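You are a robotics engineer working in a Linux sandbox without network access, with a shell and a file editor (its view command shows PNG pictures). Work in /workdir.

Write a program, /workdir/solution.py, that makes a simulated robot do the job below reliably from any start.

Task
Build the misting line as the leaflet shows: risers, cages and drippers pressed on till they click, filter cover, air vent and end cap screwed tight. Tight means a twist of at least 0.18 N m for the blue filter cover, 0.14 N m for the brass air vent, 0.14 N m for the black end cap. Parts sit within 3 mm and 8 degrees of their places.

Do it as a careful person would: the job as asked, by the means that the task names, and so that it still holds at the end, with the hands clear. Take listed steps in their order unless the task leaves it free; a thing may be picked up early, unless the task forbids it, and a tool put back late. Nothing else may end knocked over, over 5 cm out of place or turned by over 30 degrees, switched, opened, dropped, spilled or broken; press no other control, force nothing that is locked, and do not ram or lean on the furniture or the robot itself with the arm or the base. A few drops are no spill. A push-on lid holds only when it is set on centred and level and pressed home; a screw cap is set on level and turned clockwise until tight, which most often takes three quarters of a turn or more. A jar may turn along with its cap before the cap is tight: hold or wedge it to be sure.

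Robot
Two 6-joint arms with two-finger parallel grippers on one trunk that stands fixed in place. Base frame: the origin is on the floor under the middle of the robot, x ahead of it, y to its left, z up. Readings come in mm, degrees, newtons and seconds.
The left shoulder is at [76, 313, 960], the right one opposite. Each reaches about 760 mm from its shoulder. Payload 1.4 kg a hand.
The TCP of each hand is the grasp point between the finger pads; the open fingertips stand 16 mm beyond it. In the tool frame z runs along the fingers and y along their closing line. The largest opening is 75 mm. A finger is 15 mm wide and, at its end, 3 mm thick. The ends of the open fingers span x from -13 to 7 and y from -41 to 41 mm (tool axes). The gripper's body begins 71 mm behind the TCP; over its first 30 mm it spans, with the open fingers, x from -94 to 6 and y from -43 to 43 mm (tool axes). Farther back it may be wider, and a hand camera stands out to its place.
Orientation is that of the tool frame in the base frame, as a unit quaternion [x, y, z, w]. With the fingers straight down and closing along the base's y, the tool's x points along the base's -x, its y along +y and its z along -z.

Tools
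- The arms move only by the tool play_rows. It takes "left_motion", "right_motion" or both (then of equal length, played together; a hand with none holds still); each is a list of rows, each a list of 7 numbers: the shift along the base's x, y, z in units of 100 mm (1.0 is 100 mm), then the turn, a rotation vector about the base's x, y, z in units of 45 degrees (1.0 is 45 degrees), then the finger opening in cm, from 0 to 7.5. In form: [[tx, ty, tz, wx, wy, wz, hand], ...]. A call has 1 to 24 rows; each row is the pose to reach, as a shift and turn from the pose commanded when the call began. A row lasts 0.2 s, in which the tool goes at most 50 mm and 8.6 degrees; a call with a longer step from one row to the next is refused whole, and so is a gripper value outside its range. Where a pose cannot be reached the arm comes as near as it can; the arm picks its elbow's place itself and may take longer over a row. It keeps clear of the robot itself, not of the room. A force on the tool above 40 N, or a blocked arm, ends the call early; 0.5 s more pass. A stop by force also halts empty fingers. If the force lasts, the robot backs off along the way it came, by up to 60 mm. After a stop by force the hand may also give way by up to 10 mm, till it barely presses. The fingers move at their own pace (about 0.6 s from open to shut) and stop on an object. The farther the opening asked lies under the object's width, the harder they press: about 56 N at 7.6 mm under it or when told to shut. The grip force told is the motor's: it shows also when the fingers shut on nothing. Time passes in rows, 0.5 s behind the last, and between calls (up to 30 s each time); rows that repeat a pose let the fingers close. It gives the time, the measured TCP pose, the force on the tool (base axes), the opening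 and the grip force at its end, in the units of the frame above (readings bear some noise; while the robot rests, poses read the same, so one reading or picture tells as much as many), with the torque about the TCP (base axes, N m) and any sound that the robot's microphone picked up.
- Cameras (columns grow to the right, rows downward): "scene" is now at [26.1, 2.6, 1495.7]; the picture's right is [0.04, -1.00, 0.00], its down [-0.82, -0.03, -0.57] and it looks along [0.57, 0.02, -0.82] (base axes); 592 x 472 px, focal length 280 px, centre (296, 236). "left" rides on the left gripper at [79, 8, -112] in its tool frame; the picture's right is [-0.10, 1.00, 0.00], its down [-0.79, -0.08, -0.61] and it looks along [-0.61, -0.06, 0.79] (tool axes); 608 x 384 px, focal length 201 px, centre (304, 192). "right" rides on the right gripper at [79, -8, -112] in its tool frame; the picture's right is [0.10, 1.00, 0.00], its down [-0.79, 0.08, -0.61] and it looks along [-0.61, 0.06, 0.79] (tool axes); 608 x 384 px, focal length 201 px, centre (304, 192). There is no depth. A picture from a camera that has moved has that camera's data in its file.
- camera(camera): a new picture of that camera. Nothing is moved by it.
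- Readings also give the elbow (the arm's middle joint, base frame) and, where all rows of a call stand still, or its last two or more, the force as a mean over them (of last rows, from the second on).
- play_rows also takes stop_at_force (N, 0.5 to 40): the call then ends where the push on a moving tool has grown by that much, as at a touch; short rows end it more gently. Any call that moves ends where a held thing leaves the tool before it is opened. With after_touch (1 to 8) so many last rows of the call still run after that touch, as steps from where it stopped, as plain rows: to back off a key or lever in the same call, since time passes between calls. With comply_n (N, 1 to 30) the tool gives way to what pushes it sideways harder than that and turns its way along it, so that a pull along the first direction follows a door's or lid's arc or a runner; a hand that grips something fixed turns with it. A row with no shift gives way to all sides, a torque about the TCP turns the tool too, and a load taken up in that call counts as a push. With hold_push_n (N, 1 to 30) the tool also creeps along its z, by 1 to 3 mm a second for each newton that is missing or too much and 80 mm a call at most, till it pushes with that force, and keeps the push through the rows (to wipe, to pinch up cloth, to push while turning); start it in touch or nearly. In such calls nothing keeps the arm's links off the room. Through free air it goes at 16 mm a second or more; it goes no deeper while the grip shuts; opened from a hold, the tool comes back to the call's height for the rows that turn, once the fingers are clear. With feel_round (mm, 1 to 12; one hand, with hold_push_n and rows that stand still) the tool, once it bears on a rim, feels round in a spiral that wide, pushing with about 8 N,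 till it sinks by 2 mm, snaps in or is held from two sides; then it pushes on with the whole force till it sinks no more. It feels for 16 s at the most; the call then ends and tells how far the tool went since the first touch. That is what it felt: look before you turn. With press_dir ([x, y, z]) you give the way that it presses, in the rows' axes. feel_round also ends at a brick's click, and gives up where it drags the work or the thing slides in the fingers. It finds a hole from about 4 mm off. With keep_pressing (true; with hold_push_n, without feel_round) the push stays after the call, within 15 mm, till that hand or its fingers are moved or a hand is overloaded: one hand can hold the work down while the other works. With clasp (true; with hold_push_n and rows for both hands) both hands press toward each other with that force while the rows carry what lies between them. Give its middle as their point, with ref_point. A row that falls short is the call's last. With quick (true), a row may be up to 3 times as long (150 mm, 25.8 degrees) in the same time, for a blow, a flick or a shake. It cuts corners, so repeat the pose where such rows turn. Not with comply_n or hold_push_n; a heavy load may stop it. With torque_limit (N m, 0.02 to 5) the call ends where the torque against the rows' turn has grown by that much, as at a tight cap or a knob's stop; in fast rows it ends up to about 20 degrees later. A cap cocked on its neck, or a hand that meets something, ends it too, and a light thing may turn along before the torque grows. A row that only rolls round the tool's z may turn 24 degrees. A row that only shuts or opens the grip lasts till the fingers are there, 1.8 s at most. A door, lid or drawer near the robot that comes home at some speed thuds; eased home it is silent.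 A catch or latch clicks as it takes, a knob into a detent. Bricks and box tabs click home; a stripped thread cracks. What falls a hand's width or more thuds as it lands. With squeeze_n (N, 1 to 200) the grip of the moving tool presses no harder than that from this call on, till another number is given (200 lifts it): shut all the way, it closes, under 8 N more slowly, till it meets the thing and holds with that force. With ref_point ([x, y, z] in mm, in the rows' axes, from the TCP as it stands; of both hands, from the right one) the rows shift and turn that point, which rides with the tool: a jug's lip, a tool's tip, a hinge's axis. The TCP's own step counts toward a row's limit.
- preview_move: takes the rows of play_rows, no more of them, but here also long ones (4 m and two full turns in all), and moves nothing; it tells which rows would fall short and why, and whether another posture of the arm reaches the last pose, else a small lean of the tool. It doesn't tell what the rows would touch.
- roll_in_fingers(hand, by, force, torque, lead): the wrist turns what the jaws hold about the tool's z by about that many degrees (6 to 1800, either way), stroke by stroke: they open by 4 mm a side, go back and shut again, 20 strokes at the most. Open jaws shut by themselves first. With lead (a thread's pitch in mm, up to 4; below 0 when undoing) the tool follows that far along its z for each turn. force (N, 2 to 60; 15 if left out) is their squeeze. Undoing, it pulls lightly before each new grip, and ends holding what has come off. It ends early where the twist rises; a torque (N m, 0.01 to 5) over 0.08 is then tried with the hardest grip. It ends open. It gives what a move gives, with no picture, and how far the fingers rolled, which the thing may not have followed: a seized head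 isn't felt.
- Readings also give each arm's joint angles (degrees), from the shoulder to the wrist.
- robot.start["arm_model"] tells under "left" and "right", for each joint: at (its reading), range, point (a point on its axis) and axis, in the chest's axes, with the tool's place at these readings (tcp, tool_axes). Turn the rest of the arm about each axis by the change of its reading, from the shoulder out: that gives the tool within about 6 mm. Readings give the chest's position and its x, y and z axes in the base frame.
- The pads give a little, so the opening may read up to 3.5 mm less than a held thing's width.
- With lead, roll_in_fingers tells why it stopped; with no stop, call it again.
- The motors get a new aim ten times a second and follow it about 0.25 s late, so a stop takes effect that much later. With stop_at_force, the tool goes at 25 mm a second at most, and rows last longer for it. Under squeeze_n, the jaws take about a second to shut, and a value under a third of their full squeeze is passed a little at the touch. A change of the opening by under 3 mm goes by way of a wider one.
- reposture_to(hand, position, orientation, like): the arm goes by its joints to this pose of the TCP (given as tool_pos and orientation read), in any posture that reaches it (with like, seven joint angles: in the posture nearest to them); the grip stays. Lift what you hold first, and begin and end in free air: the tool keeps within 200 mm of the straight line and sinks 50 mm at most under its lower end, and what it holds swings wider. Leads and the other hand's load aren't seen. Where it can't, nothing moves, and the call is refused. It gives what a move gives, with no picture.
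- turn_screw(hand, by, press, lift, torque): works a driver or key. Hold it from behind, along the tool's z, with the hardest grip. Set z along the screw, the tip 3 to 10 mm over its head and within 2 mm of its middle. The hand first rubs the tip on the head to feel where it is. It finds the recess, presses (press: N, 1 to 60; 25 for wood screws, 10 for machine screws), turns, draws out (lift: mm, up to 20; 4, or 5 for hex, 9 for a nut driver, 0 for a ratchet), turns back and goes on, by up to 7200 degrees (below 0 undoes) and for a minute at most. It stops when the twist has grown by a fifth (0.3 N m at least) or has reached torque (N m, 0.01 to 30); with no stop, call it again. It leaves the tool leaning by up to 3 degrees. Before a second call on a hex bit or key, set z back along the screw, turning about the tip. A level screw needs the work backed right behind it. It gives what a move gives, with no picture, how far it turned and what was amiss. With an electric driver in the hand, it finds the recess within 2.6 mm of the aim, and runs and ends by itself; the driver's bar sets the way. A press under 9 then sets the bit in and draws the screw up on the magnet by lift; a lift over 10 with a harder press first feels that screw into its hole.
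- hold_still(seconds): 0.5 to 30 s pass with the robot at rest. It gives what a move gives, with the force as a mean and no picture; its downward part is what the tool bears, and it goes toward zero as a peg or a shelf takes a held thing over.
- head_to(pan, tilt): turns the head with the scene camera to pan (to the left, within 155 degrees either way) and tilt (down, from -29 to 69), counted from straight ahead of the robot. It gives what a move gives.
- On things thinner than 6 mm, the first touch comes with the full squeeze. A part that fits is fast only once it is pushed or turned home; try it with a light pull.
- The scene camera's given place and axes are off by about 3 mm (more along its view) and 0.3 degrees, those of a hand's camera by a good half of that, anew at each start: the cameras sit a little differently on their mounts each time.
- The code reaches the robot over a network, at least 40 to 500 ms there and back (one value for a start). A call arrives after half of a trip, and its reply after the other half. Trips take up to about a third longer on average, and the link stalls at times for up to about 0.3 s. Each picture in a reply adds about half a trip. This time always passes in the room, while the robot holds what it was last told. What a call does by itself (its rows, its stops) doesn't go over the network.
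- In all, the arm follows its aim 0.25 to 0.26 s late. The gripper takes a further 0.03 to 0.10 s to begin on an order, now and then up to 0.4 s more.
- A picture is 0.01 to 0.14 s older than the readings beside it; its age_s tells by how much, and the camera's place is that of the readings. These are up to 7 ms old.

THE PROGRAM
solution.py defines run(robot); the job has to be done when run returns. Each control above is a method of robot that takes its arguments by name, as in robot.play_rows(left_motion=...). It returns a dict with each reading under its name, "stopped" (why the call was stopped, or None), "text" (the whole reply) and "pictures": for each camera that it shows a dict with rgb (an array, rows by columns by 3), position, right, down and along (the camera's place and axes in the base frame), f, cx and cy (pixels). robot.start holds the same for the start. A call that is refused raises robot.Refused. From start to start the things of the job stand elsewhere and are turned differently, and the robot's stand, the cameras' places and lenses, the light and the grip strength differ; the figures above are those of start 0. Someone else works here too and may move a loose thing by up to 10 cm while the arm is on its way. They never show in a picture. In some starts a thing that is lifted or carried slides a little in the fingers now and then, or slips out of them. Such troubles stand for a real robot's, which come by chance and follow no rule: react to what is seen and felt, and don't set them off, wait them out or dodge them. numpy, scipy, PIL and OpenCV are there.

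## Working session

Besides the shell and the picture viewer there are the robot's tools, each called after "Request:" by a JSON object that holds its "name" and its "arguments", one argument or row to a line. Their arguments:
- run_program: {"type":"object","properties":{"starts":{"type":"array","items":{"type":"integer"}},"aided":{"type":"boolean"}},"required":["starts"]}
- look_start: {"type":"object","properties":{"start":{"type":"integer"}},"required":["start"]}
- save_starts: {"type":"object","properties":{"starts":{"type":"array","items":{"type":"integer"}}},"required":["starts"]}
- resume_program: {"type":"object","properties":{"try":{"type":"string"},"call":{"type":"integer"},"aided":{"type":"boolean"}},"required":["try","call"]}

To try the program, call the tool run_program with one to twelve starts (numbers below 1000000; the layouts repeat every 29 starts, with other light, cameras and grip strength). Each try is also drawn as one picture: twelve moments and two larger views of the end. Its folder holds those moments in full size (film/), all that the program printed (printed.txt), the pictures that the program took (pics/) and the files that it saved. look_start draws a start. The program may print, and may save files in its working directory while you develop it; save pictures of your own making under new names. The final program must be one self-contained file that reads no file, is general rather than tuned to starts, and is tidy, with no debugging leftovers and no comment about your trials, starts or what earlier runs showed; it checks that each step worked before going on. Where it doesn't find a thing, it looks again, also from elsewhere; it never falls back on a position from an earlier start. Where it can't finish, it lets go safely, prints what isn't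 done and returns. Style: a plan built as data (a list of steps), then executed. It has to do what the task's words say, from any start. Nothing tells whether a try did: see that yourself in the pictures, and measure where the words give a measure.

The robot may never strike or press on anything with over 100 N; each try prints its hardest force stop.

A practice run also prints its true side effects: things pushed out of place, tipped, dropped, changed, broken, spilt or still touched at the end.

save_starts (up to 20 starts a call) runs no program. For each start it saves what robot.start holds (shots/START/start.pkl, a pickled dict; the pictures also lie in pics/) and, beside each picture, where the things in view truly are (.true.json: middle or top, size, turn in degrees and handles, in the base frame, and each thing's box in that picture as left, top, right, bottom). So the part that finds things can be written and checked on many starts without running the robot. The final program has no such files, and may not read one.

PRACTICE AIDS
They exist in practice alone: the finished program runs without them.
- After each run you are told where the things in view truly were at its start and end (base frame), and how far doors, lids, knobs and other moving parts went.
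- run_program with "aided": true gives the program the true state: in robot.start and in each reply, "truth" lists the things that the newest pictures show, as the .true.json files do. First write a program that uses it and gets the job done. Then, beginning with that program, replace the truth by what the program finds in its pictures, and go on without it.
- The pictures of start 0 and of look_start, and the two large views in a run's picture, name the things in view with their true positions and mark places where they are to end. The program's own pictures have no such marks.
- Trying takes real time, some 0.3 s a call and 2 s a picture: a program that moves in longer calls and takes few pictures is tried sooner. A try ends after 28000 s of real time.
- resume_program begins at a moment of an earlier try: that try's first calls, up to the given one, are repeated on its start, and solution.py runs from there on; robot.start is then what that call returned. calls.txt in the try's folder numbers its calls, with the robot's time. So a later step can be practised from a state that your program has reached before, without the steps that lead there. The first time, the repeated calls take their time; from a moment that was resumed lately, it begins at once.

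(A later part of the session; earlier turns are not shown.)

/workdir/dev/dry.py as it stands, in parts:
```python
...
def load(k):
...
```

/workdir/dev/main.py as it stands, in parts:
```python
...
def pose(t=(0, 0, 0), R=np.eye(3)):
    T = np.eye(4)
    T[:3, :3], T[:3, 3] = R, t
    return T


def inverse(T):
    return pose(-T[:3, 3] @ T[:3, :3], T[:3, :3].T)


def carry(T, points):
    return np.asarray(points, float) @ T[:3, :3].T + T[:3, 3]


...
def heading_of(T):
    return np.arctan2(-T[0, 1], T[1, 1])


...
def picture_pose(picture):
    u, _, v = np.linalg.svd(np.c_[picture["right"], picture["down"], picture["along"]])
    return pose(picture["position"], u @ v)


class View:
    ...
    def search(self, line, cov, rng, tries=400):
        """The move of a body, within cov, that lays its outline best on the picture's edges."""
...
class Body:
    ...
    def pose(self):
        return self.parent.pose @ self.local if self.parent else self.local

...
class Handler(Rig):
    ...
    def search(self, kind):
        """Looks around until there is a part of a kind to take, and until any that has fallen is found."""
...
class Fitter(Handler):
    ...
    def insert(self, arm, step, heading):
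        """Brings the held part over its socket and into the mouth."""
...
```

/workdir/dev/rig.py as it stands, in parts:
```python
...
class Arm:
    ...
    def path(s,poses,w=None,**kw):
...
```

```bash
cd /workdir && ls dev/src && cat dev/src/4_world.py
```

```text
1_geometry.py
2_kit.py
3_vision.py
4_world.py
4a_fallen.py
5_arm.py
6_rig.py
7_handling.py
8_job.py
# ---------------------------------------------------------------- the model of the table

STANDING, IN_HOLE = spread(3, 0.1, 0.2, 2), spread(0.7, 0.2, 2.5)
HELD_SKY, LYING_SKY = -0.2, 0.6     # the hand shades a held part; one that lies stands out from its own shadow
WORK_AREA = np.mgrid[300:930:3, -570:570:3].transpose(1, 2, 0).astype(np.float32)


class Body:
    """A part, holder or camera whose pose, given in its parent's frame, the filter estimates."""
    jumps = 0  # DEV

    def __init__(self, world, kind):
        self.world, self.kind, self.pieces = world, kind, SHAPES.get(kind, [])
        self.slot = world.enrol(self, 6)
        self.parent = self.local = self.slack = self.score = self.home = None
        self.misses, self.not_at, self.sure, self.fitted = 0, [], True, False
        self.leeway = 0             # how much less of a likeness will do, after searches in vain
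        self.tumbled = False        # it is known, and lies or leans
        self.fallen, self.lost_at = False, np.array([550, 0, TABLE])    # it is missing, and may lie any way

    @property
    def known(self):
        return self.local is not None and (self.parent is None or self.parent.known)

    @property
    def held(self):
        return any(arm.load is self for arm in self.world.arms)

    @property
    def pose(self):
        return self.parent.pose @ self.local if self.parent else self.local

    def put(self, parent, local, doubt, slack=None):
        """Sets the pose anew. The slack is how far it may jump from one picture to the next."""
        self.parent, self.local, self.slack = parent, local, doubt if slack is None else slack
        self.misses, self.tumbled, self.fallen = 0, False, False
        self.world.cov[self.slot, :] = self.world.cov[:, self.slot] = 0
        self.loosen(doubt)

    def tumble(self, T):
        """Sets the pose, roughly, of a loose part that may stand, lean or lie."""
        at_middle = adjoint(pose(UP * height_of(self.kind) / 2))
        doubt = at_middle @ spread(1.5, 1.5, 4) @ at_middle.T
        self.put(None, T, doubt, 4 * doubt)
        self.tumbled = self.sure = True

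    def stand(self):
        """Counts a tumbled part as standing, in its holder or elsewhere, if it is upright."""
        T = self.pose
        if self.kind in REVERSIBLE and T[2, 2] < 0:
            T = T @ pose(UP * height_of(self.kind), OVER)
        if T[2, 2] > np.cos(8 * DEG):
            holder, seat = self.home or (None, None)
            if holder and holder.known and np.linalg.norm(gap(holder.pose @ seat, T)[:3]) < 3.5:
                self.put(holder, seat, IN_HOLE)
            elif T[2, 3] < TABLE + 2.5:
                self.put(None, pose([*T[:2, 3], TABLE]), STANDING)
            else:
                self.put(None, pose(T[:3, 3], aiming(UP, T[:3, 2])), IN_HOLE + spread(1, 1, 0))

    def footing(self):
        """The pose that a grasp goes by: a part that stands counts as upright, a flat one is taken by its top."""
        T = self.pose if self.tumbled else pose(self.pose[:3, 3])
        return raised(T, max(0, TABLE + 4.5 - carry(T, UP * GRIPS[self.kind][0])[2]))

    def solid(self):
        """Its pieces, as they are lit, and its pose."""
        sky = HELD_SKY if self.held else LYING_SKY if self.tumbled else None
        return [lit(piece, sky) for piece in self.pieces] if sky else self.pieces, self.pose

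    def corners(self, T=None):
        return carry(self.pose if T is None else T, np.vstack([piece.corners for piece in self.pieces]))

    def scores(self):
        """How well the last picture showed the body and the parts in it, as far as it should have shown them."""
        return [member.score for member, _ in self.family() if member.score is not None]

    def missed(self):
        return max(self.scores(), default=1) < (0.25 if self.sure else 0.45)

    def core(self, T):
        """Some points well inside the body at a pose."""
        corners = self.corners(np.eye(4))
        return carry(T, 0.15 * (corners.min(0) + corners.max(0)) + 0.7 * corners[::3])

    def lose(self, fallen=False):
        self.fallen, self.lost_at = fallen or self.tumbled, self.corners().mean(0)
        self.parent = self.local = None
        self.fitted = False

    def loosen(self, doubt):
        self.world.cov[self.slot, self.slot] += doubt

    def jacobian(self):
        J = self.parent.jacobian() if self.parent else np.zeros((6, len(self.world.cov)))
        J[:, self.slot] += adjoint(self.pose)
        return J

    def nudge(self, step):
        if self.local is not None:
            self.local = self.local @ pose(step[:3], rot(step[3:]))

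    def family(self):
        """The body and the parts in it, each with its pose in the body's frame."""
        return [(self, np.eye(4))] + [(part, part.local) for part in self.world.bodies
                                      if part.parent is self and part.local is not None]


def joined(lines, frame):
    """The outlines of several bodies as one, moving with a common frame."""
    lines = [line._replace(slope=line.slope @ adjoint(inverse(body.pose) @ frame)) for body, line in lines]
    return Outline(*map(np.concatenate, zip(*lines)))


class World:
    """Everything the program believes, and the Kalman filter that corrects it."""

    def __init__(self):
        self.cov, self.members, self.arms = np.zeros((0, 0)), [], []
        self.rng = np.random.default_rng(0)
        self.bodies = [Body(self, kind) for kind in ["manifold", "leaflet", *PACKED, *LOOSE]]
        self.line = self.bodies[0]
        for holder, parts in PACKED.items():
            for kind, x, z in parts:
                part = Body(self, kind)
                part.home = (self.of_kind(holder)[0], pose((x, 0, z)))
                part.put(*part.home, IN_HOLE)
                self.bodies.append(part)

    def enrol(self, member, count):
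        self.members.append(member)
        self.cov = np.pad(self.cov, (0, count))
        return slice(len(self.cov) - count, len(self.cov))

    def of_kind(self, kind):
        return [body for body in self.bodies if body.kind == kind]

    def nudge(self, step):
        for member in self.members:
            member.nudge(step[member.slot])

    def solids(self):
        """The bodies that have a pose, and their solids followed by those of the arms."""
        bodies = [arm.fingers for arm in self.arms] + [body for body in self.bodies if body.known]
        return bodies, [body.solid() for body in bodies] + [solid for arm in self.arms for solid in arm.solids()]

    def sights(self, view):
        """Each body that the view should show, its outline, and how the states move it before the camera."""
        bodies, solids = self.solids()
        own, camera = view.camera.parent, view.camera.jacobian()
        numbers = [i for i, body in enumerate(bodies)
                   if body.kind != "fingers" or body.parent is own and not own.load]
        seen = [(bodies[i], line) for i, line in zip(numbers, outlines(view, solids, numbers)) if line]
        seen.sort(key=lambda pair: (pair[0].kind != "fingers", pair[0].kind == "leaflet", pair[0] is not self.line,
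                                    -len(pair[1].uv)))
        return [(body, line, adjoint(inverse(body.pose)) @ (body.jacobian() - camera)) for body, line in seen]

    def align(self, view):
        """A first correction of an unsure camera, from all that stands on the table together."""
        lines = [(body, line) for body, line, _ in self.sights(view)
                 if body.kind != "leaflet" and body.parent not in self.arms]
        if lines:
            whole = joined(lines, self.line.pose)
            H = adjoint(inverse(self.line.pose)) @ (self.line.jacobian() - view.camera.jacobian())
            cov = H @ self.cov @ H.T
            doubt = np.sqrt(np.median(np.einsum("nki,ij,nkj->n", whole.slope, cov, whole.slope)))
            if doubt > 2:
                twist = view.search(whole, cov, self.rng, 2500 if doubt > 5 else 600)
                return self.cov @ H.T @ np.linalg.solve(cov + 1e-9 * np.eye(6), twist)
        return np.zeros(len(self.cov))

    def observe(self, view):
        """Corrects the model by one picture, and scores every body that it should show."""
        total = self.align(view) if self.line.known else np.zeros(len(self.cov))
        self.nudge(total)
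        for _ in range(3):
            view.pose = view.camera.pose
            step, cov, shift = -total, self.cov.copy(), 0
            for body in self.bodies:
                body.score = None
            for body, line, H in self.sights(view):
                mean, doubt = H @ step, H @ cov @ H.T
                fit = view.fit(line, doubt + np.outer(mean, mean), self.rng)
                if body.slack.any() and fit.score < 0.8:
                    wide = doubt + np.outer(mean, mean) + body.slack
                    jump = view.fit(line, wide, self.rng)
                    odds = jump.twist @ np.linalg.solve(wide + 1e-6 * np.eye(6), jump.twist)
                    if jump.score - 0.015 * odds > max(fit.score + 0.1, 0.52):
                        fit, doubt = jump, doubt + body.slack
                        cov[body.slot, body.slot] += body.slack
                        body.jumps += 1  # DEV
                if fit.score < 0.4:
                    body.score = fit.score if contrast(line).sum() > 600 else None
                    continue
                body.score = fit.score
                pull, gain = fit.pull - fit.info @ mean, np.linalg.inv(np.eye(6) + fit.info @ doubt)
                gain = cov @ H.T @ gain
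                step = step + gain @ pull
                cov -= gain @ fit.info @ H @ cov
                shift = max(shift, np.abs(line.slope @ fit.twist).mean())
            self.nudge(step)
            total += step
            if shift < 0.8:
                break
        self.cov, view.pose, view.solids = (cov + cov.T) / 2, view.camera.pose, self.solids()[1]
        for body in self.bodies:
            if body.scores() and not self.line.missed():
                body.misses = body.misses + 1 if body.missed() else 0

    def proposals(self, view, body):
        """The best few free places on the table where the picture has the colours of the body."""
        painted = np.zeros_like(view.rgb) + np.float32(TABLE_TOP)
        for pieces, T in self.solids()[1]:
            for piece in pieces:
                uv, ahead = view.project(carry(T, piece.corners))
                if (ahead > 5).sum() > 2:
                    hull = cv2.convexHull(np.clip(uv[ahead > 5], -9000, 9000).round().astype(np.int32))
                    cv2.fillConvexPoly(painted, hull, VAGUE if piece.tone == PAPER else piece.tone)
        corners = body.corners(np.eye(4))
        size, middle = np.ptp(corners, axis=0).max(), (corners.min(0) + corners.max(0)) / 2
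        stride, centre = 1 if size < 100 else 2, [550, 0, TABLE]
        grid, maps, found = WORK_AREA[::stride, ::stride], {}, []
        floor = carry(inverse(view.pose), np.dstack([grid, 0 * grid[..., 0] + TABLE])).astype(np.float32)
        allowed = np.ones(grid.shape[:2], bool)
        if self.line.known and body.kind != "leaflet":
            place = carry(inverse(self.line.pose), np.dstack([grid, 0 * allowed]))
            allowed = (np.abs(place[..., 0] - 200) < 400 + 1000 * body.leeway) & (place[..., 1] < 220)
            allowed |= np.linalg.norm(grid - body.lost_at[:2], axis=2) < 120        # someone may have moved it
        for spot in () if view.camera.parent else body.not_at:      # where the head's camera was misled before
            allowed &= np.linalg.norm(grid - spot, axis=2) > 12
        for R in (rot(UP * yaw * DEG) for yaw in YAWS.get(body.kind, [0])):
            lift = UP * -(corners @ R.T)[:, 2].min() - (R @ middle) * [1, 1, 0]
            score = np.zeros(grid.shape[:2], np.float32)
            for point, colour, weight in self.sample(body, pose(lift + centre, R), view.pose[:3, 3]):
                if colour not in maps:
                    free = np.nan_to_num(1 - resemblance(painted, colour) / 0.87)
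                    maps[colour] = (resemblance(view.rgb, colour) * free + 0.15 * (1 - free)).astype(np.float32)
                c = floor + np.float32((point - centre) @ view.pose[:3, :3])
                uv = c[..., :2] / np.maximum(c[..., 2:], 1) * np.float32(view.f) + np.float32(view.centre)
                score += weight * cv2.remap(maps[colour], uv, None, cv2.INTER_LINEAR)
            score -= 0.7 * cv2.GaussianBlur(score, (0, 0), min(size, 90) / 3 / stride)
            peaks = (score == cv2.dilate(score, np.ones((9, 9)))) & (score > 0.12) & allowed
            found += [(s, pose(lift + [*xy, TABLE], R)) for s, xy in zip(score[peaks], grid[peaks])]
        found.sort(key=lambda pair: -pair[0])
        free = ((s, T) for s, T in found if self.room(body.core(T), floor=False).min() > -2
                and (body.kind not in PACKED or view.shows(carry(T, corners))))
        return list(itertools.islice(free, 6))

    def sample(self, body, T, eye):
        """Some points of the body and its parts that the eye sees, with their colours and weights."""
        solids, points, tones = [(member.pieces, T @ local) for member, local in body.family()], [], []
        pieces = [(number, piece, at) for number, (pieces, at) in enumerate(solids) for piece in pieces]
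        for number, piece, at in pieces:
            mix = self.rng.dirichlet([0.6 / len(piece.corners) ** 0.5] * len(piece.corners), 150)
            rays = unit(carry(at, mix @ piece.corners) - eye)
            depth, who, rgb = cast([solids[number]], eye, rays)
            own = (who == 0) & (np.abs(np.log(rgb / piece.tone)).max(1) < 0.3)
            points += list((eye + rays * depth[:, None])[own][:max(36 // len(pieces), 2)])
            tones += [piece.tone] * (len(points) - len(tones))
        return [(point, tone, 1 / tones.count(tone) / len(set(tones))) for point, tone in zip(points, tones)]

    def trial(self, view, body, doubt):
        """Moves a body, with the parts in it, onto the nearest outline that fits. Gives the score."""
        members, score = [member for member, _ in body.family()], 0
        for _ in range(2):
            bodies, solids = self.solids()
            lines = outlines(view, solids, [bodies.index(member) for member in members])
            if any(lines):
                whole = joined([pair for pair in zip(members, lines) if pair[1]], body.pose)
                fit = view.fit(whole, doubt, self.rng, 0.85)
                body.nudge(fit.twist)
                score = fit.score
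        return score

    def exposed(self, view, body):
        """Whether a body is clear of all others, and most of it in plain view."""
        points, eye = body.core(body.pose), view.pose[:3, 3]
        family = [member for member, _ in body.family()]
        bodies, solids = self.solids()
        others = [solid for other, solid in itertools.zip_longest(bodies, solids) if other not in family]
        seen = cast(others, eye, unit(points - eye))[0] > np.linalg.norm(points - eye, axis=1)
        return seen.mean() > 0.6 - 3 * body.leeway and self.room(points, family, floor=False).min() > 0

    def find_at_home(self, view, part):
        """Tells whether a missing part is in its holder."""
        if part.home and part.home[0].known:
            part.put(*part.home, IN_HOLE)
            part.sure = self.trial(view, part, 2 * IN_HOLE) > 0.55
            if not part.sure:
                part.lose()
        return part.known

    def find(self, view, body):
        """Looks for one upright body, whose place isn't sure, all over a picture. Tells whether it was found."""
        if body.known:
            body.lost_at = body.corners().mean(0)
        before, body.parent, body.local = (body.parent, body.local), None, None
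        best = ((0.9 if body.kind in YAWS else 1.22 if view.camera.parent else 1.12) - body.leeway, None)
        for colour, body.local in self.proposals(view, body):
            score = self.trial(view, body, STANDING * (9 if body.kind == "leaflet" else 1.7))
            if score > 0.5 and score + colour > best[0] and (body.kind in YAWS or self.exposed(view, body)):
                best = (score + colour, body.local)
        body.parent, body.local = before
        if best[1] is not None and not (body.known and np.linalg.norm(gap(body.pose, best[1])[:3]) < 5):
            body.put(None, best[1], STANDING, STANDING * (body is not self.line))
        body.sure = best[1] is not None and (body.kind in YAWS or view.camera.parent is not None)
        body.best = best[0]  # DEV
        return best[1] is not None

    def could_rest(self, part, T):
        """Whether a part at that pose stands, lies, or has something to lean on."""
        return not 0.3 < abs(T[2, 2]) < 0.95 or self.room(part.corners(T), [part], floor=False).min() < 15

    def room(self, points, ignore=(), floor=True):
        """Each point's distance, up to 30, from the table and from all bodies but the ignored ones."""
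        least = np.minimum(points[:, 2] - TABLE, 30) if floor else np.full(len(points), 30.0)
        low, high = points.min(0), points.max(0)
        for body in self.bodies:
            if body.known and body not in ignore:
                T = body.pose
                for piece in body.pieces:
                    middle, reach = carry(T, piece.middle), (piece.size + 30) ** 2
                    if ((middle - np.clip(middle, low, high)) ** 2).sum() < reach:
                        near = np.flatnonzero(((points - middle) ** 2).sum(1) < reach)
                        if len(near):
                            least[near] = np.minimum(least[near], piece.distance(carry(inverse(T), points[near])))
        return least
```

```bash
cd /workdir && cat dev/src/5_arm.py | sed -n '/^class Arm/,$p'; sed -n '1,140p' dev/src/6_rig.py
```

```text
class Arm:
    """Where one hand truly is: its readings, and the joints' offset, play and sag and the stand's shift."""

    parent, known = None, True
    PLAY = 0.12 * DEG

    def __init__(self, world, start, side):
        self.world, self.side, self.chain = world, side, Chain(start, side)
        self.slot, self.errors = world.enrol(self, 21), np.zeros(21)
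        self.errors[15] = 0.4 * DEG
        world.cov[self.slot, self.slot] = np.diag(np.r_[
            np.radians([0.4, 0.6, 0.7, 2.5, 1.2, 2.5]), [self.PLAY] * 6, np.radians([0, 0.06, 0.1, 0.3, 0.3, 0.3]),
            7, 7, 5] ** 2)
        self.fingers, self.camera, self.load = Body(world, "fingers"), Body(world, "camera"), None
        self.fingers.put(self, np.eye(4), np.zeros((6, 6)))
        self.q, self.width, self.bias, self.pictures = np.radians(start[side + "_joint angles"])[JOINTS], None, 0, 0
        self.update(start)
        R = self.reading[:3, :3].T @ picture_pose(start["pictures"][side])[:3, :3]
        self.mount = pose((79, 7.7 if side == "left" else -7.7, -112.4), R)
        self.camera.put(self, self.mount, spread(1.2, 2.2, 0.2, 0.2))
        self.opening, self.lead, self.gripped, self.pinch = self.width, np.zeros(6), None, 0
        world.arms.append(self)

    def update(self, reply):
        """Takes in the readings of a reply; joints that have moved have a new play."""
        side, cov = self.side, self.world.cov
        self.told = pose(reply[side + "_tool_pos"], Rotation.from_quat(reply[side + "_orientation"]).as_matrix())
        self.reading = pose(self.bias + np.zeros(3)) @ self.told
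        self.force, self.torque = np.array(reply[side + "_force"]), np.array(reply[side + "_torque"])
        before, self.q = self.q, np.radians(reply[side + "_joint angles"])[JOINTS]
        travel = np.abs(self.q - before)
        kept, play = np.exp(-travel / (1.5 * DEG)), self.slot.start + np.arange(6, 12)
        self.errors[6:12] *= kept
        cov[play] *= kept[:, None]
        cov[:, play] *= kept
        cov[play, play] += (1 - kept ** 2) * self.PLAY ** 2
        cov[play - 6, play - 6] += travel * (0.08 * DEG) ** 2
        if self.width is None or abs(reply[side + "_width"] - self.width) > 0.15:
            self.width = reply[side + "_width"]
            self.fingers.pieces, self.rest = hand_shape(self.width)
        self.refresh()

    def pictured(self, picture):
        """A picture's own pose is the newest reading; it also shows the bias of the others."""
        self.reading = picture_pose(picture) @ inverse(self.mount)
        self.pictures += 1
        self.bias = self.bias + (self.reading[:3, 3] - self.told[:3, 3] - self.bias) / min(self.pictures, 10)
        self.refresh()

    def bend(self, q):
        return self.errors[:6] + self.errors[6:12] + self.errors[12:18] * self.chain.weights(q)

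    def refresh(self):
        bent, self.joints, self.axes = self.chain.forward(self.q + self.bend(self.q))
        self.joints += self.errors[18:]
        self.pose = pose(self.errors[18:]) @ bent @ inverse(self.chain.forward(self.q)[0]) @ self.reading

    def nudge(self, step):
        self.errors += step
        self.refresh()

    def jacobian(self):
        J, twists = np.zeros((6, len(self.world.cov))), np.c_[np.cross(self.joints, self.axes), self.axes].T
        J[:, self.slot] = np.c_[twists, twists, twists * self.chain.weights(self.q), np.eye(6, 3)]
        return J

    def solids(self):
        return [(self.rest, self.pose), ([rod(VAGUE, *self.joints[i:i + 2], 55) for i in (1, 2)], np.eye(4))]

    def pose_at(self, q):
        return pose(self.errors[18:]) @ self.chain.forward(q + self.bend(q))[0]

    def angles(self, T, near=None, margin=1.0):
        """The joint readings at which the hand truly has the pose T, or None if that is too near a limit."""
        q = self.chain.solve(pose(-self.errors[18:]) @ T, None if near is None else near + self.bend(near))
        if q is not None:
            q = q - self.bend(q - self.bend(q))
            low, high = self.chain.limits.T + margin * np.radians([[3, 3, 3, 3, 8, 3], [-3, -3, -3, -3, -8, -3]])
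            if (q > low).all() and (q < high).all() and (margin < 0 or q[2] > STRETCHED + margin * 6 * DEG):
                return q
        return None

    def here(self):
        q = self.angles(self.pose, self.q, margin=-1)
        return self.q if q is None else q

    def aims(self, path, gain):
        """The present aim of the joints, and those along a path, which lead it by what friction takes."""
        q, lead = self.here(), self.lead
        aims = [q + lead]
        for goal in path:
            lead = np.clip(lead + gain * (goal - q), -FRICTION, FRICTION)
            aims.append(goal + lead)
            q = goal
        return aims

    def along(self, q, poses, margin=0.1):
        """Joint readings from q on through a list of poses, or None."""
        path = [q]
        for T in poses:
            path.append(self.angles(T, path[-1], margin))
            if path[-1] is None:
                return None
        return path[1:]

    def straight(self, q, target, speed=30, margin=0.3):
        start = self.pose_at(q)
        step = gap(start, target)
        rows = max(np.linalg.norm(step[:3]) / speed, np.linalg.norm(step[3:]) / (6.5 * DEG))
        return self.along(q, [moved(start, share * step) for share in eased(rows)], margin)

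    def sweep(self, q, goal, arch=0):
        """Joint readings along an even turn of all joints from q to goal, on a way that arches up by so much."""
        def at(share):
            return self.nodded(q + (goal - q) * share, arch * np.sin(np.pi * share))

        poses = [self.chain.forward(at(share))[0] for share in np.linspace(0, 1, 7)]
        steps = np.array([gap(a, b) for a, b in zip(poses, poses[1:])])
        rows = 6 * max(np.linalg.norm(steps[:, :3], axis=1).max() / 36,
                       np.linalg.norm(steps[:, 3:], axis=1).max() / (6.5 * DEG))
        return [at(share) for share in eased(rows)]

    def nodded(self, q, rise):
        """Joint readings with the hand that much higher, by the shoulder alone: no other joint can stick."""
        tool, points, axes = self.chain.forward(q)
        return q + np.eye(6)[1] * rise / np.cross(axes[1], tool[:3, 3] - points[1])[2]

    def strain(self, q, force):
        """How far the joints' aims must lead q for the hand to push down with that force at the pinch."""
        tool, points, axes = self.chain.forward(q)
        return np.cross(axes, carry(tool, PINCH) - points) @ -UP * force / 1000 / STIFFNESS

    def hold(self, part, local, canted=False):
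        """The fingers have centred the part between them. It can still slide, and turn about the pinch."""
        def play(slide, side, roll, pitch):
            at_pinch = adjoint(pose(UP * GRIPS[part.kind][0]))
            return at_pinch @ np.diag([slide, side, slide, roll * DEG, pitch * DEG, 0]) ** 2 @ at_pinch.T

        if canted:
            part.put(self, local, play(1.5, 1.5, 5, 5), play(3, 3, 12, 12))
        else:
            up = unit(local[:3, 2] * [1, 0, 1])
            part.put(self, pose(local[:3, 3] * [1, 0, 1], np.c_[np.cross([0, 1, 0], up), [0, 1, 0], up]),
                     play(0.6, 0.25, 1.0, 1.5), play(2.5, 0.2, 1.0, 6))
        self.load, self.gripped, part.fitted = part, part.local, False
        self.pinch = min(self.width, GRIPS[part.kind][1] - 1.4)

    def slipped(self):
        """Whether the fingers have closed in since they took their load."""
        return self.load is not None and self.width < max(self.pinch - 3, SHUT)

    def dangle(self):
        """Takes it that the load has slid down, and hangs by its thin top."""
        part = self.load
        foot = carry(self.pose, PINCH) - UP * (height_of(part.kind) - 3)
        self.hold(part, inverse(self.pose) @ pose(foot, rot(UP * heading_of(self.pose))), canted=True)

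    def points(self, width=None):
        """Points on the hand and on what it holds, in the tool's frame."""
        points = [hand_points(round(self.width if width is None else width), self.mount[1, 3])]
        if self.load:
            points.append(self.load.corners(self.load.local))
        return np.vstack(points)


def eased(rows):
    """Shares of a way, at most 1 / rows apart, that start and end gently."""
    steps = np.array([0.5] + [1] * max(int(rows), 1) + [0.6, 0.25])
    return steps.cumsum() / steps.sum()


# ---------------------------------------------------------------- moving and looking

HEAD_POSES = ((0, 52), (8, 56), (-8, 48))
# For each hand, the places that it looks at, in the manifold's frame.
LOOKOUTS = (((80, -90), (-70, -90), (170, -170), (-90, 40), (130, 40)),
            ((320, -90), (480, -20), (230, -170), (480, -170), (330, 50)))


class Trouble(Exception):
    """Something went wrong that another attempt may mend."""


class Rig:
    """The robot's controls, kept in step with the model."""

    def __init__(self, robot):
        self.robot, self.world = robot, World()
        self.arms = [Arm(self.world, robot.start, side) for side in ("left", "right")]
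        self.head, self.heard, self.surveyed = Body(self.world, "camera"), "", False
        self.blocked = []       # poses at which a hand has met something that the model lacks

    def call(self, name, **arguments):
        try:
            reply = getattr(self.robot, name)(**arguments)
        except self.robot.Refused as refusal:
            raise Trouble(f"{name} was refused: {refusal}")
        if name != "camera":
            for arm in self.arms:
                arm.update(reply)
        self.heard += str(reply.get("heard", ""))
        return reply

    def turn_head(self, pan, tilt):
        self.call("head_to", pan=pan, tilt=tilt)
        self.head.local = None

    def look(self, arm=None):
        """Takes a picture with a hand's camera, or the head's, and corrects the model by it."""
        name = arm.side if arm else "scene"
        picture = self.call("camera", camera=name)["pictures"][name]
        if arm:
            arm.pictured(picture)
        elif not self.head.known:
            self.head.put(None, picture_pose(picture), spread(2.5, 3.5, 0.35, 0.35))
        view = View(picture, arm.camera if arm else self.head)
        self.world.observe(view)
        return view

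    def send(self, arm, steps, opening=None, **options):
        """Plays rows given as shift and turn from the commanded pose."""
        arm.opening = float(np.clip(arm.opening if opening is None else opening, 0, 75))
        rows = [[*map(float, np.r_[step[:3] / 100, step[3:] / (45 * DEG)]), arm.opening / 10] for step in steps]
        return self.call("play_rows", **{arm.side + "_motion": rows}, **options)

    def follow(self, arm, path, opening=None, lead=2.5, bearing=0, **options):
        """Moves through a list of joint readings; a stop on the way is a Trouble unless an option asks for one."""
        if path is None:
            raise Trouble("out of reach")
        for first in range(0, len(path), 24):
            aims = arm.aims(path[first:first + 24], lead)
            if bearing:
                aims[1:] = [q + arm.strain(q, bearing) for q in aims[1:]]
            poses = [arm.chain.forward(q)[0] for q in aims]
            reply = self.send(arm, [gap(poses[0], T) for T in poses[1:]], opening, **options)
            arm.lead = aims[-1] - arm.here() if bearing else np.clip(aims[-1] - arm.here(), -FRICTION, FRICTION)
            if reply["stopped"]:
                arm.lead = np.zeros(6)
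                if not options:
                    self.blocked.append(arm.pose)
                    raise Trouble(f"the {arm.side} arm was stopped: {reply['stopped']}")
                break
        return reply

    def push(self, arm, q, force):
        """Aims at joint readings, and so far beyond them that the hand bears straight down there with the force."""
        start, strain = arm.here() + arm.lead, arm.strain(q, force)
        aim = q + strain + np.clip(strain, -FRICTION, FRICTION) * (STIFFNESS > 10)
        poses = [arm.chain.forward(start + (aim - start) * share)[0] for share in (0, *eased(4))]
        reply = self.send(arm, [gap(poses[0], T) for T in poses[1:]])
        arm.lead = aim - arm.here()
        if reply["stopped"]:
            raise Trouble(f"the {arm.side} arm was stopped: {reply['stopped']}")

    def nod(self, arm, rise):
        q = arm.here()
        self.follow(arm, [arm.nodded(q, rise * share) for share in eased(2)])

    def relax(self, arm):
        """Takes the strain off the arm: the pose that it has becomes its aim."""
        self.call("reposture_to", hand=arm.side, position=arm.told[:3, 3].tolist(),
                  orientation=Rotation.from_matrix(arm.told[:3, :3]).as_quat().tolist(),
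                  like=np.insert(arm.q / DEG, 2, 0).tolist())
        arm.lead = np.zeros(6)

    def move(self, arm, target, speed=30, opening=None, **options):
        return self.follow(arm, arm.straight(arm.here(), target, speed, margin=0.1), opening, **options)

    def settle(self, arm, target, level, height, tries=5):
        """Corrects the soft arm until it rests at the target, asking less with each try. Tells whether it does."""
        for count in range(tries + 1):
            error = gap(arm.pose, target() if callable(target) else target)
            off = max(np.hypot(*error[:2]) / level, abs(error[2]) / height, np.linalg.norm(error[3:]) / (1.2 * DEG))
            if off < 1 + max(count - 1, 0) * 0.3:
                return True
            if count < tries:
                self.move(arm, moved(arm.pose, error * [0.65, 0.65, 0.5, 0.4, 0.4, 0.4]), 10, lead=0)
        return False

    def grip(self, arm, opening, squeeze=None):
        options = {"squeeze_n": squeeze} if squeeze else {}
        return self.send(arm, [np.zeros(6)] * 3, opening, **options)

    def travel(self, arm, target, opening=None):
        """Goes up, over and down to a pose in free air, above everything that stands loose."""
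        world, q, goal = self.world, arm.here(), arm.angles(target, margin=0.3)
        points = arm.points(max(arm.width, opening or 0))
        tops = [body.corners()[:, 2].max() for body in world.bodies
                if body.known and body.kind != "leaflet" and not body.fitted and body is not arm.load]
        floor = max(tops, default=TABLE + 200) + 20
        if goal is None:
            raise Trouble("out of reach")
        for arch, extra in itertools.product((0, 70, 140), (0, 25, 50, 80, 120)):
            up, down = (self.lifted(arm, at, points, floor + extra) for at in (q, goal))
            over = arm.sweep(up[-1], down[-1], arch)
            if all(world.room(carry(arm.pose_at(at), points), [arm.load]).min() > 11 for at in over[1:-2]):
                if len(up) > 1:
                    self.follow(arm, up[1:])
                return self.follow(arm, arm.sweep(arm.here(), down[-1], arch) + down[::-1], opening)
        raise Trouble("no free way")

    @staticmethod
    def lifted(arm, q, points, floor):
        """The way straight up from q until the points are above the floor, leaning forward where reach runs out."""
        T = arm.pose_at(q)
        rise = floor - carry(T, points)[:, 2].min()
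        if rise > 3:
            for lean in (0, 5, 10, 20):
                top = moved(raised(T, rise), np.r_[0, 0, 0, -T[:3, 1] * lean * DEG])
                path = arm.straight(q, top)
                if path:
```

```bash
cd /workdir && python3 - <<'E'
import json,glob,numpy as np,sys
sys.path.insert(0,'/workdir'); import solution as S
from PIL import Image
for n in (989,992,996,1012,1019,1023,1041,1044,1050,1055):
    j=json.load(open(glob.glob(f'runs/053_start6020/pics/{n}_*.json')[0]))
    C=S.picture_pose(j)
    if n==989:
        j0=json.load(open('runs/053_start6020/pics/000_left.json'))
        print(j0.keys())
    R=np.array([[-0.10,1.0,0],[-0.79,-0.08,-0.61],[-0.61,-0.06,0.79]]).T
    u,_,v=np.linalg.svd(R); R=u@v
    T=C@S.inverse(S.pose((79,7.7,-112.4),R))
    print(n,np.round(S.carry(T,S.PINCH),1),'tilt',np.round(np.degrees(np.arccos(-T[2,2])),1),'head',np.round(np.degrees(S.heading_of(T)),1))
E
ls dev; ls runs | grep -c . ; grep -l "spinner" runs/04*/log.txt | wc -l; grep -n "held\|rim\|^.* in \|push\|left " runs/049_start5041/log.txt | grep -A8 "held.*spinner" | head -30 | cut -c1-220
```

```text
dict_keys(['position', 'right', 'down', 'along', 'f', 'cx', 'cy', 'age_s'])
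989 [395.2 102.7 757.6] tilt 46.6 head -33.1
992 [628.9  44.4 909.2] tilt 55.6 head -26.9
996 [631.9  47.2 893. ] tilt 56.7 head -26.2
1012 [637.6  42.  888. ] tilt 55.2 head -25.7
1019 [637.9  41.2 879.7] tilt 54.1 head -25.4
1023 [637.1  41.8 906.9] tilt 53.7 head -25.4
1041 [426.   29.1 756.5] tilt 46.7 head -39.1
1044 [626.5  44.6 911.1] tilt 46.5 head -26.3
1050 [628.5  48.3 894.2] tilt 47.2 head -26.2
1055 [629.6  48.2 879.1] tilt 47.5 head -26.2
__pycache__
b3.py
build.sh
bundle.py
bundle2.py
calib.py
close.py
drive.py
dry.py
dry2.py
exp.py
final.sh
fingfit.py
geo.py
grip.py
harness.py
inject.py
inject2.py
inject3.py
jfit.py
jlog.py
kfit.py
kfit2.py
kin.py
main.py
mkcache.py
mkworlds.py
ov.py
par.sh
parshapes.py
plot.py
refilter.py
rep.py
rig.py
shapefit.py
src
stiff.py
summ.py
tcol.py
tdrop.py
tfind.py
tleaf.py
tloc.py
tloc2.py
tsurvey.py
227
48
266:  [855] held part=spinner:0.57 width=14.00 shift=[-0.42 -0.08 -0.15 0.11 0.25 -0.11]
267:  [858] held part=spinner:0.79 width=14.00 shift=[-0.06 -0.03 0.08 -0.18 -0.24 0.18]
268:  [862] held part=spinner:0.30 width=14.00 shift=[0 0 0 0 0 -0]
269:  [867] in aim=[1.3 -0.76 4.2] nod=[0.82 -0.1 -6.2] at=[0.82 -0.1 -6.2] want=[0 0] force=[-1.8 1.4 -0.4] elbow=69.90
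270:  [870] push n=2 at=[0.1 0.6 -0.53] force=[1.0 -0.2 2.8] part=spinner:0.65
271:  [874] left part=spinner:0.83 at=[-0.03 0.15 0.07] lean=[-0.65 -0.93]
273:  [874] way arm=left cost=0.22 angles=[45.0 -32.9 -24.5] sign=0.71
278:  [887] held part=spinner:0.67 width=14.00 shift=[0.2 -0.02 0.12 0.04 0.54 -0.04]
279:  [890] held part=spinner:0.78 width=14.00 shift=[0.07 0.01 -0.05 -0.1 0.37 0.1]
280:  [895] held part=spinner:0.56 width=14.00 shift=[-0.67 0.01 0.29 -0.27 3.0 0.27]
281:  [899] in aim=[-0.09 -0.24 5.8] nod=[0.19 -0.15 0.92] at=[-0.32 -0.15 -8.3] want=[0 0] force=[0.8 1.1 1.7] elbow=66.80
282:  [902] push n=2 at=[0.54 1.7 0.4] force=[1.4 -1.2 4.8] part=spinner:0.42
283:  [906] left part=spinner:0.76 at=[-0 0.1 0.67] lean=[-1.2 0.92]
285:  [906] way arm=left cost=1.02 angles=[50.0 -1.9 -29.3] sign=0.77
290:  [918] held part=spinner:0.52 width=14.00 shift=[-0.33 -0.07 -0.22 0.17 0.08 -0.2]
291:  [921] held part=spinner:0.75 width=14.00 shift=[-0.06 0.01 0.1 -0.07 -0.05 0.08]
292:  [925] held part=spinner:0.72 width=14.00 shift=[-0.06 -0.01 0.09 -0.06 0.09 0.08]
293:  [930] in aim=[0.71 -0.62 6.0] nod=[0.71 0.31 -1.7] at=[-1.4 1.5 -8.4] want=[0 0] force=[-1.5 -0.3 0.6] elbow=58.00
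294:  [933] push n=2 at=[0.38 0.77 -0.27] force=[-0.1 -0.2 2.4] part=spinner:0.80
295:  [937] left part=spinner:0.73 at=[0 0.14 0.47] lean=[0.77 -0.26]
297:  [937] way arm=left cost=0.22 angles=[55.0 -52.9 -19.2] sign=0.82
302:  [952] held part=cage:0.68 width=28.10 shift=[0.77 -0.14 -0.88 0.08 1.7 -0.12]
303:  [955] held part=cage:0.71 width=28.10 shift=[-0.08 0.01 -0.03 -0.09 -0.35 0.13]
304:  [964] held part=cage:0.68 width=28.10 shift=[-0.1 -0.01 0.12 0.03 -0.02 -0.05]
305:  [970] rim aim=[0.53 -0.34 3.7] nod=[2.7 -0.14 0.44] at=[2.8 -0.63 -0.6] want=[0 0] force=[-0.7 -0.6 1.8] elbow=87.40
```

```bash
cd /workdir && python3 - <<'E'
import re,glob,numpy as np,collections
rows=collections.defaultdict(list)
for f in sorted(glob.glob('runs/04[0-9]_*/log.txt')+glob.glob('runs/03[5-9]_*/log.txt')):
    for l in open(f):
        m=re.search(r'\[(\d+)\] held part=(.+?):(\S+) width=(\S+) shift=\[(.*)\]',l)
        if m:
            s=np.array(m[5].split(),float); rows[m[2].split()[-1]].append((f.split('/')[1],int(m[1]),m[3],float(m[4]),s))
for k,v in rows.items():
    big=[r for r in v if np.linalg.norm(r[4][:3])>2 or np.linalg.norm(r[4][3:])>5]
    print(k,len(v),len(big))
    if k in('spinner','nozzle','dripper','cap'):
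        for r in big[:24]: print('   ',r[0],r[1],r[2],r[3],np.round(r[4],1))
E
sed -n 1,60p dev/refilter.py; ls shots | head -3
```

```text
dripper 567 13
    035_start10 60 0.71 22.2 [-0.5  0.2 -0.1 -0.2 -5.5  0.3]
    035_start12 92 0.81 24.1 [ 0.5  2.8 -0.2  1.3 -2.2  2.6]
    035_start13 106 0.49 24.4 [-2.2  5.8 -0.3  6.6 -0.1  5.6]
    037_start17 822 0.65 22.4 [-1.9  0.1 -0.8 -0.1 -1.2  0.1]
    039_start2051 527 0.61 22.3 [-1.8 -0.2 -1.3  0.1  1.  -0.1]
    041_start2 324 0.73 22.3 [-2.   0.2  1.7 -0.4 -5.4  0.4]
    041_start5 674 0.72 22.4 [ 0.7 -0.1 -2.7 -0.2 -1.9  0.2]
    047_start4013 637 0.73 22.4 [ 0.7 -0.1 -2.1 -0.1 -2.9  0.2]
    048_start5018 567 0.74 22.3 [-1.9 -0.1 -0.6  0.2 -1.4 -0.2]
    048_start5022 597 0.66 22.6 [-0.  -0.  -2.  -0.1  0.4  0.1]
    049_start5045 633 0.79 22.3 [ 0.2 -0.1 -2.  -0.  -2.7  0. ]
    049_start5046 560 0.69 22.4 [-2.   0.  -1.  -0.1 -0.3  0.1]
    049_start5048 724 0.74 22.4 [-2.1 -0.1  1.9  0.1 -5.1 -0.1]
riser 881 53
nozzle 792 7
    035_start13 489 0.82 15.0 [ -2.8   5.6   2.1  -3.9   6.7 -22.9]
    037_start19 988 0.79 14.8 [ 3.2  0.9  0.9 -1.8  3.2  2. ]
    037_start19 992 0.77 15.0 [-0.5  0.2  2.8 -0.1 -3.9  0.5]
    048_start5025 791 0.68 14.8 [-1.1  0.2  1.1 -0.6 -8.4  0.7]
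    048_start5025 794 0.78 14.8 [ 1.7  0.2 -1.9 -0.4  4.8  0.2]
    048_start5027 684 0.63 14.7 [-2.   0.2 -0.  -0.2 -8.1  0.2]
    048_start5027 687 0.73 14.7 [ 2.1  0.4 -2.3 -0.6  5.2  0.4]
spinner 798 22
    035_start11 451 0.45 14.2 [ 2.2 -0.   0.9  0.1  0.6 -0.1]
    035_start13 691 0.59 14.0 [-1.6 -0.2  3.5  0.2 -6.6 -0.4]
    035_start13 819 0.77 14.0 [-0.7  0.   2.2  0.1  3.1 -0.2]
    035_start13 999 0.62 14.4 [-0.   0.1  1.6 -0.1 -6.   0.3]
    037_start16 1318 0.82 13.9 [-0.  -0.1  1.8  0.2  6.7 -0.2]
    037_start17 1045 0.79 14.3 [-2.1 -0.2  2.4  0.3  3.4 -0.3]
    037_start19 1205 0.77 13.8 [ 0.7  0.3  0.1  0.2  5.4 -0.2]
    038_start1021 835 0.58 14.4 [ 0.8 -0.2 -0.  -0.1  8.3  0.2]
    038_start1021 838 0.45 14.4 [ 1.1  0.  -2.6  0.2  0.2 -0.3]
    038_start1032 813 0.61 14.3 [-1.2 -0.1  0.9  0.1  5.4 -0.1]
    045_start3018 931 0.61 13.9 [ 0.1 -0.2  0.7  0.7 -6.1 -0.6]
    045_start3029 1087 0.64 14.0 [ 0.5  0.   0.2 -0.1 -5.2  0.2]
    045_start3030 782 0.62 13.8 [ 0.9 -0.3 -0.7 -0.3 -5.6  0.3]
    045_start3030 850 0.58 14.2 [-0.4 -0.1 -0.2 -0.5  6.6  0.8]
    045_start3034 867 0.80 14.0 [-0.6 -0.1  2.4  0.1  4.6 -0.1]
    047_start4006 834 0.71 13.9 [-1.9  0.2  2.5 -0.1 -0.2  0.1]
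    047_start4006 848 0.63 13.9 [ 0.2 -0.2 -0.9 -0.4  6.8  0.2]
    047_start4006 863 0.78 13.9 [-2.  -0.3  4.7  0.1 -5.8  0. ]
    047_start4013 876 0.48 13.7 [ 2.6  0.   1.3  0.1 -2.2 -0.1]
    047_start4026 837 0.61 14.0 [-0.5  0.1 -0.2 -0.   6.8  0. ]
    048_start5025 868 0.69 14.3 [-0.1  0.  -0.8  0.1  6.1 -0.1]
    048_start5029 853 0.61 14.3 [-1.5  0.   1.6 -0.2  5.7  0.2]
cage 1093 26
seal 396 0
screen 270 3
cover 308 9
cap 243 3
    037_start19 307 0.64 32.5 [-1.5 -0.  -0.2  1.2 -8.5 -1.4]
    038_start1018 266 0.84 31.6 [ 1.9 -0.2 -0.8 -0.   1.8  0. ]
    049_start5042 261 0.60 32.0 [-0.4 -0.1 -0.2 -0.4 -6.8  0.4]
vent 276 2
"""runs the filter anew over a log (same calls), with the current code. refilter.py RUN"""
from harness import *
from main import *
import glob
def states(run): return sorted(int(os.path.basename(f)[:-4]) for f in glob.glob(f'/workdir/runs/{run}/state/*.pkl'))
def old(run,n): return pickle.load(open(f'/workdir/runs/{run}/state/{n}.pkl','rb'))
def renew(g):
    g.__class__=Fitter; g.heard=''
    for b in g.world.members:
        if isinstance(b,Body):
            if b.kind in SHAPES: b.pieces=SHAPES[b.kind]
            if b.slack is not None and np.ndim(b.slack)==1: b.slack=np.diag(b.slack**2)
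    for a in g.arms:
        a.lead=np.zeros(6); a.fingers.pieces,a.rest=hand_shape(a.width)
        if a.load: a.hold(a.load,a.load.local)
    return g
def refilter(run,upto=10**9,on_look=None,say=print):
    R=Replay(run); S=states(run)
    if R.n0==0: g=Fitter(R)
    else: g=renew(old(run,S[0])); g.robot=R; R.n=S[0]
    w=g.world; opening={a.side:0 if a.load else 75 for a in g.arms}; first=True
    while R.n-R.n0<len(R.items) and R.n<upto:
        nm,kw,rep=R.items[R.n-R.n0]
        if rep is None: R.n+=1; continue
        if nm=='camera':
            arm={'left':g.arms[0],'right':g.arms[1]}.get(kw['camera']); before=arm and arm.load and arm.load.local; j={b:b.jumps for b in w.bodies}
            v=g.look(arm)
            if R.n<=17: g.recognise(v)
            if arm and arm.load: p=arm.load; d=gap(before,p.local); say(f'{R.n} held {p.kind} {p.score or 0:.2f}',(d[:3]@before[:3,:3]).round(1),np.degrees(d[3:]@before[:3,:3])[:2].round(1),'JUMP'*(p.jumps>j[p]))
            J=[b.kind for b in w.bodies if b.jumps>j[b] and b.parent not in g.arms]
            if J and R.n>17: say(R.n,'   jumped',J)
            if on_look: on_look(g,arm,v)
        elif nm=='head_to': g.turn_head(**kw)
        else:
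            side=kw.get('hand') or('left' if 'left_motion' in kw else 'right'); arm=g.arms[side=='right']; T=arm.pose
            g.call(nm,**kw); o=kw[side+'_motion'][-1][6]*10 if nm=='play_rows' else opening[side]
            if o==0 and opening[side]>0:
                d,p=min(((np.linalg.norm(carry(b.pose,UP*GRIPS[b.kind][0])-carry(T,PINCH)),b) for b in w.bodies if b.known and b.kind in GRIPS),key=lambda x:x[0])
                if d<14 and not p.fitted and arm.width>5:
                    if p.parent and not p.parent.fitted and p.parent is not w.line: p.parent.loosen(spread(1.5,0,0,1))
                    arm.hold(p,inverse(T)@p.pose); first=True
            if arm.load and arm.width<5: p=arm.load; arm.load=None; p.parent=p.local=None
            if arm.load and ('hold_push_n' in kw and first):
                p=arm.load; first=False
                for st in PLAN:
                    if st.kind==p.kind:
                        for h in ([w.line] if st.host=='manifold' else [b for b in w.bodies if b.fitted and b.known and b.kind==next(s.kind for s in PLAN if s.name==st.host)]):
                            e=carry(inverse(h.pose),p.pose[:3,3])-[st.x,0,st.seat]
                            if np.hypot(*e[:2])<12: p.dest=(h,st)
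                if hasattr(p,'dest'): h,st=p.dest; say(R.n,'   pushed',p.kind,(carry(inverse(h.pose),p.pose[:3,3])-[st.x,0,st.seat]).round(1),rep.get('heard',''))
            if o>0 and arm.load:
                p=arm.load; arm.load=None
                if hasattr(p,'dest'): h,st=p.dest; p.put(h,pose((st.x,0,st.seat)),spread(.2,1.5,.7),spread(2,5,5)); p.fitted=True
                else: p.put(None,pose([*p.pose[:2,3],TABLE]),STANDING)
            opening[side]=o
    return g
if __name__=='__main__':
    for run in sys.argv[1:]:
        run,_,upto=run.partition(':'); sc={}
        def on(g,arm,v):
0
1
10
```

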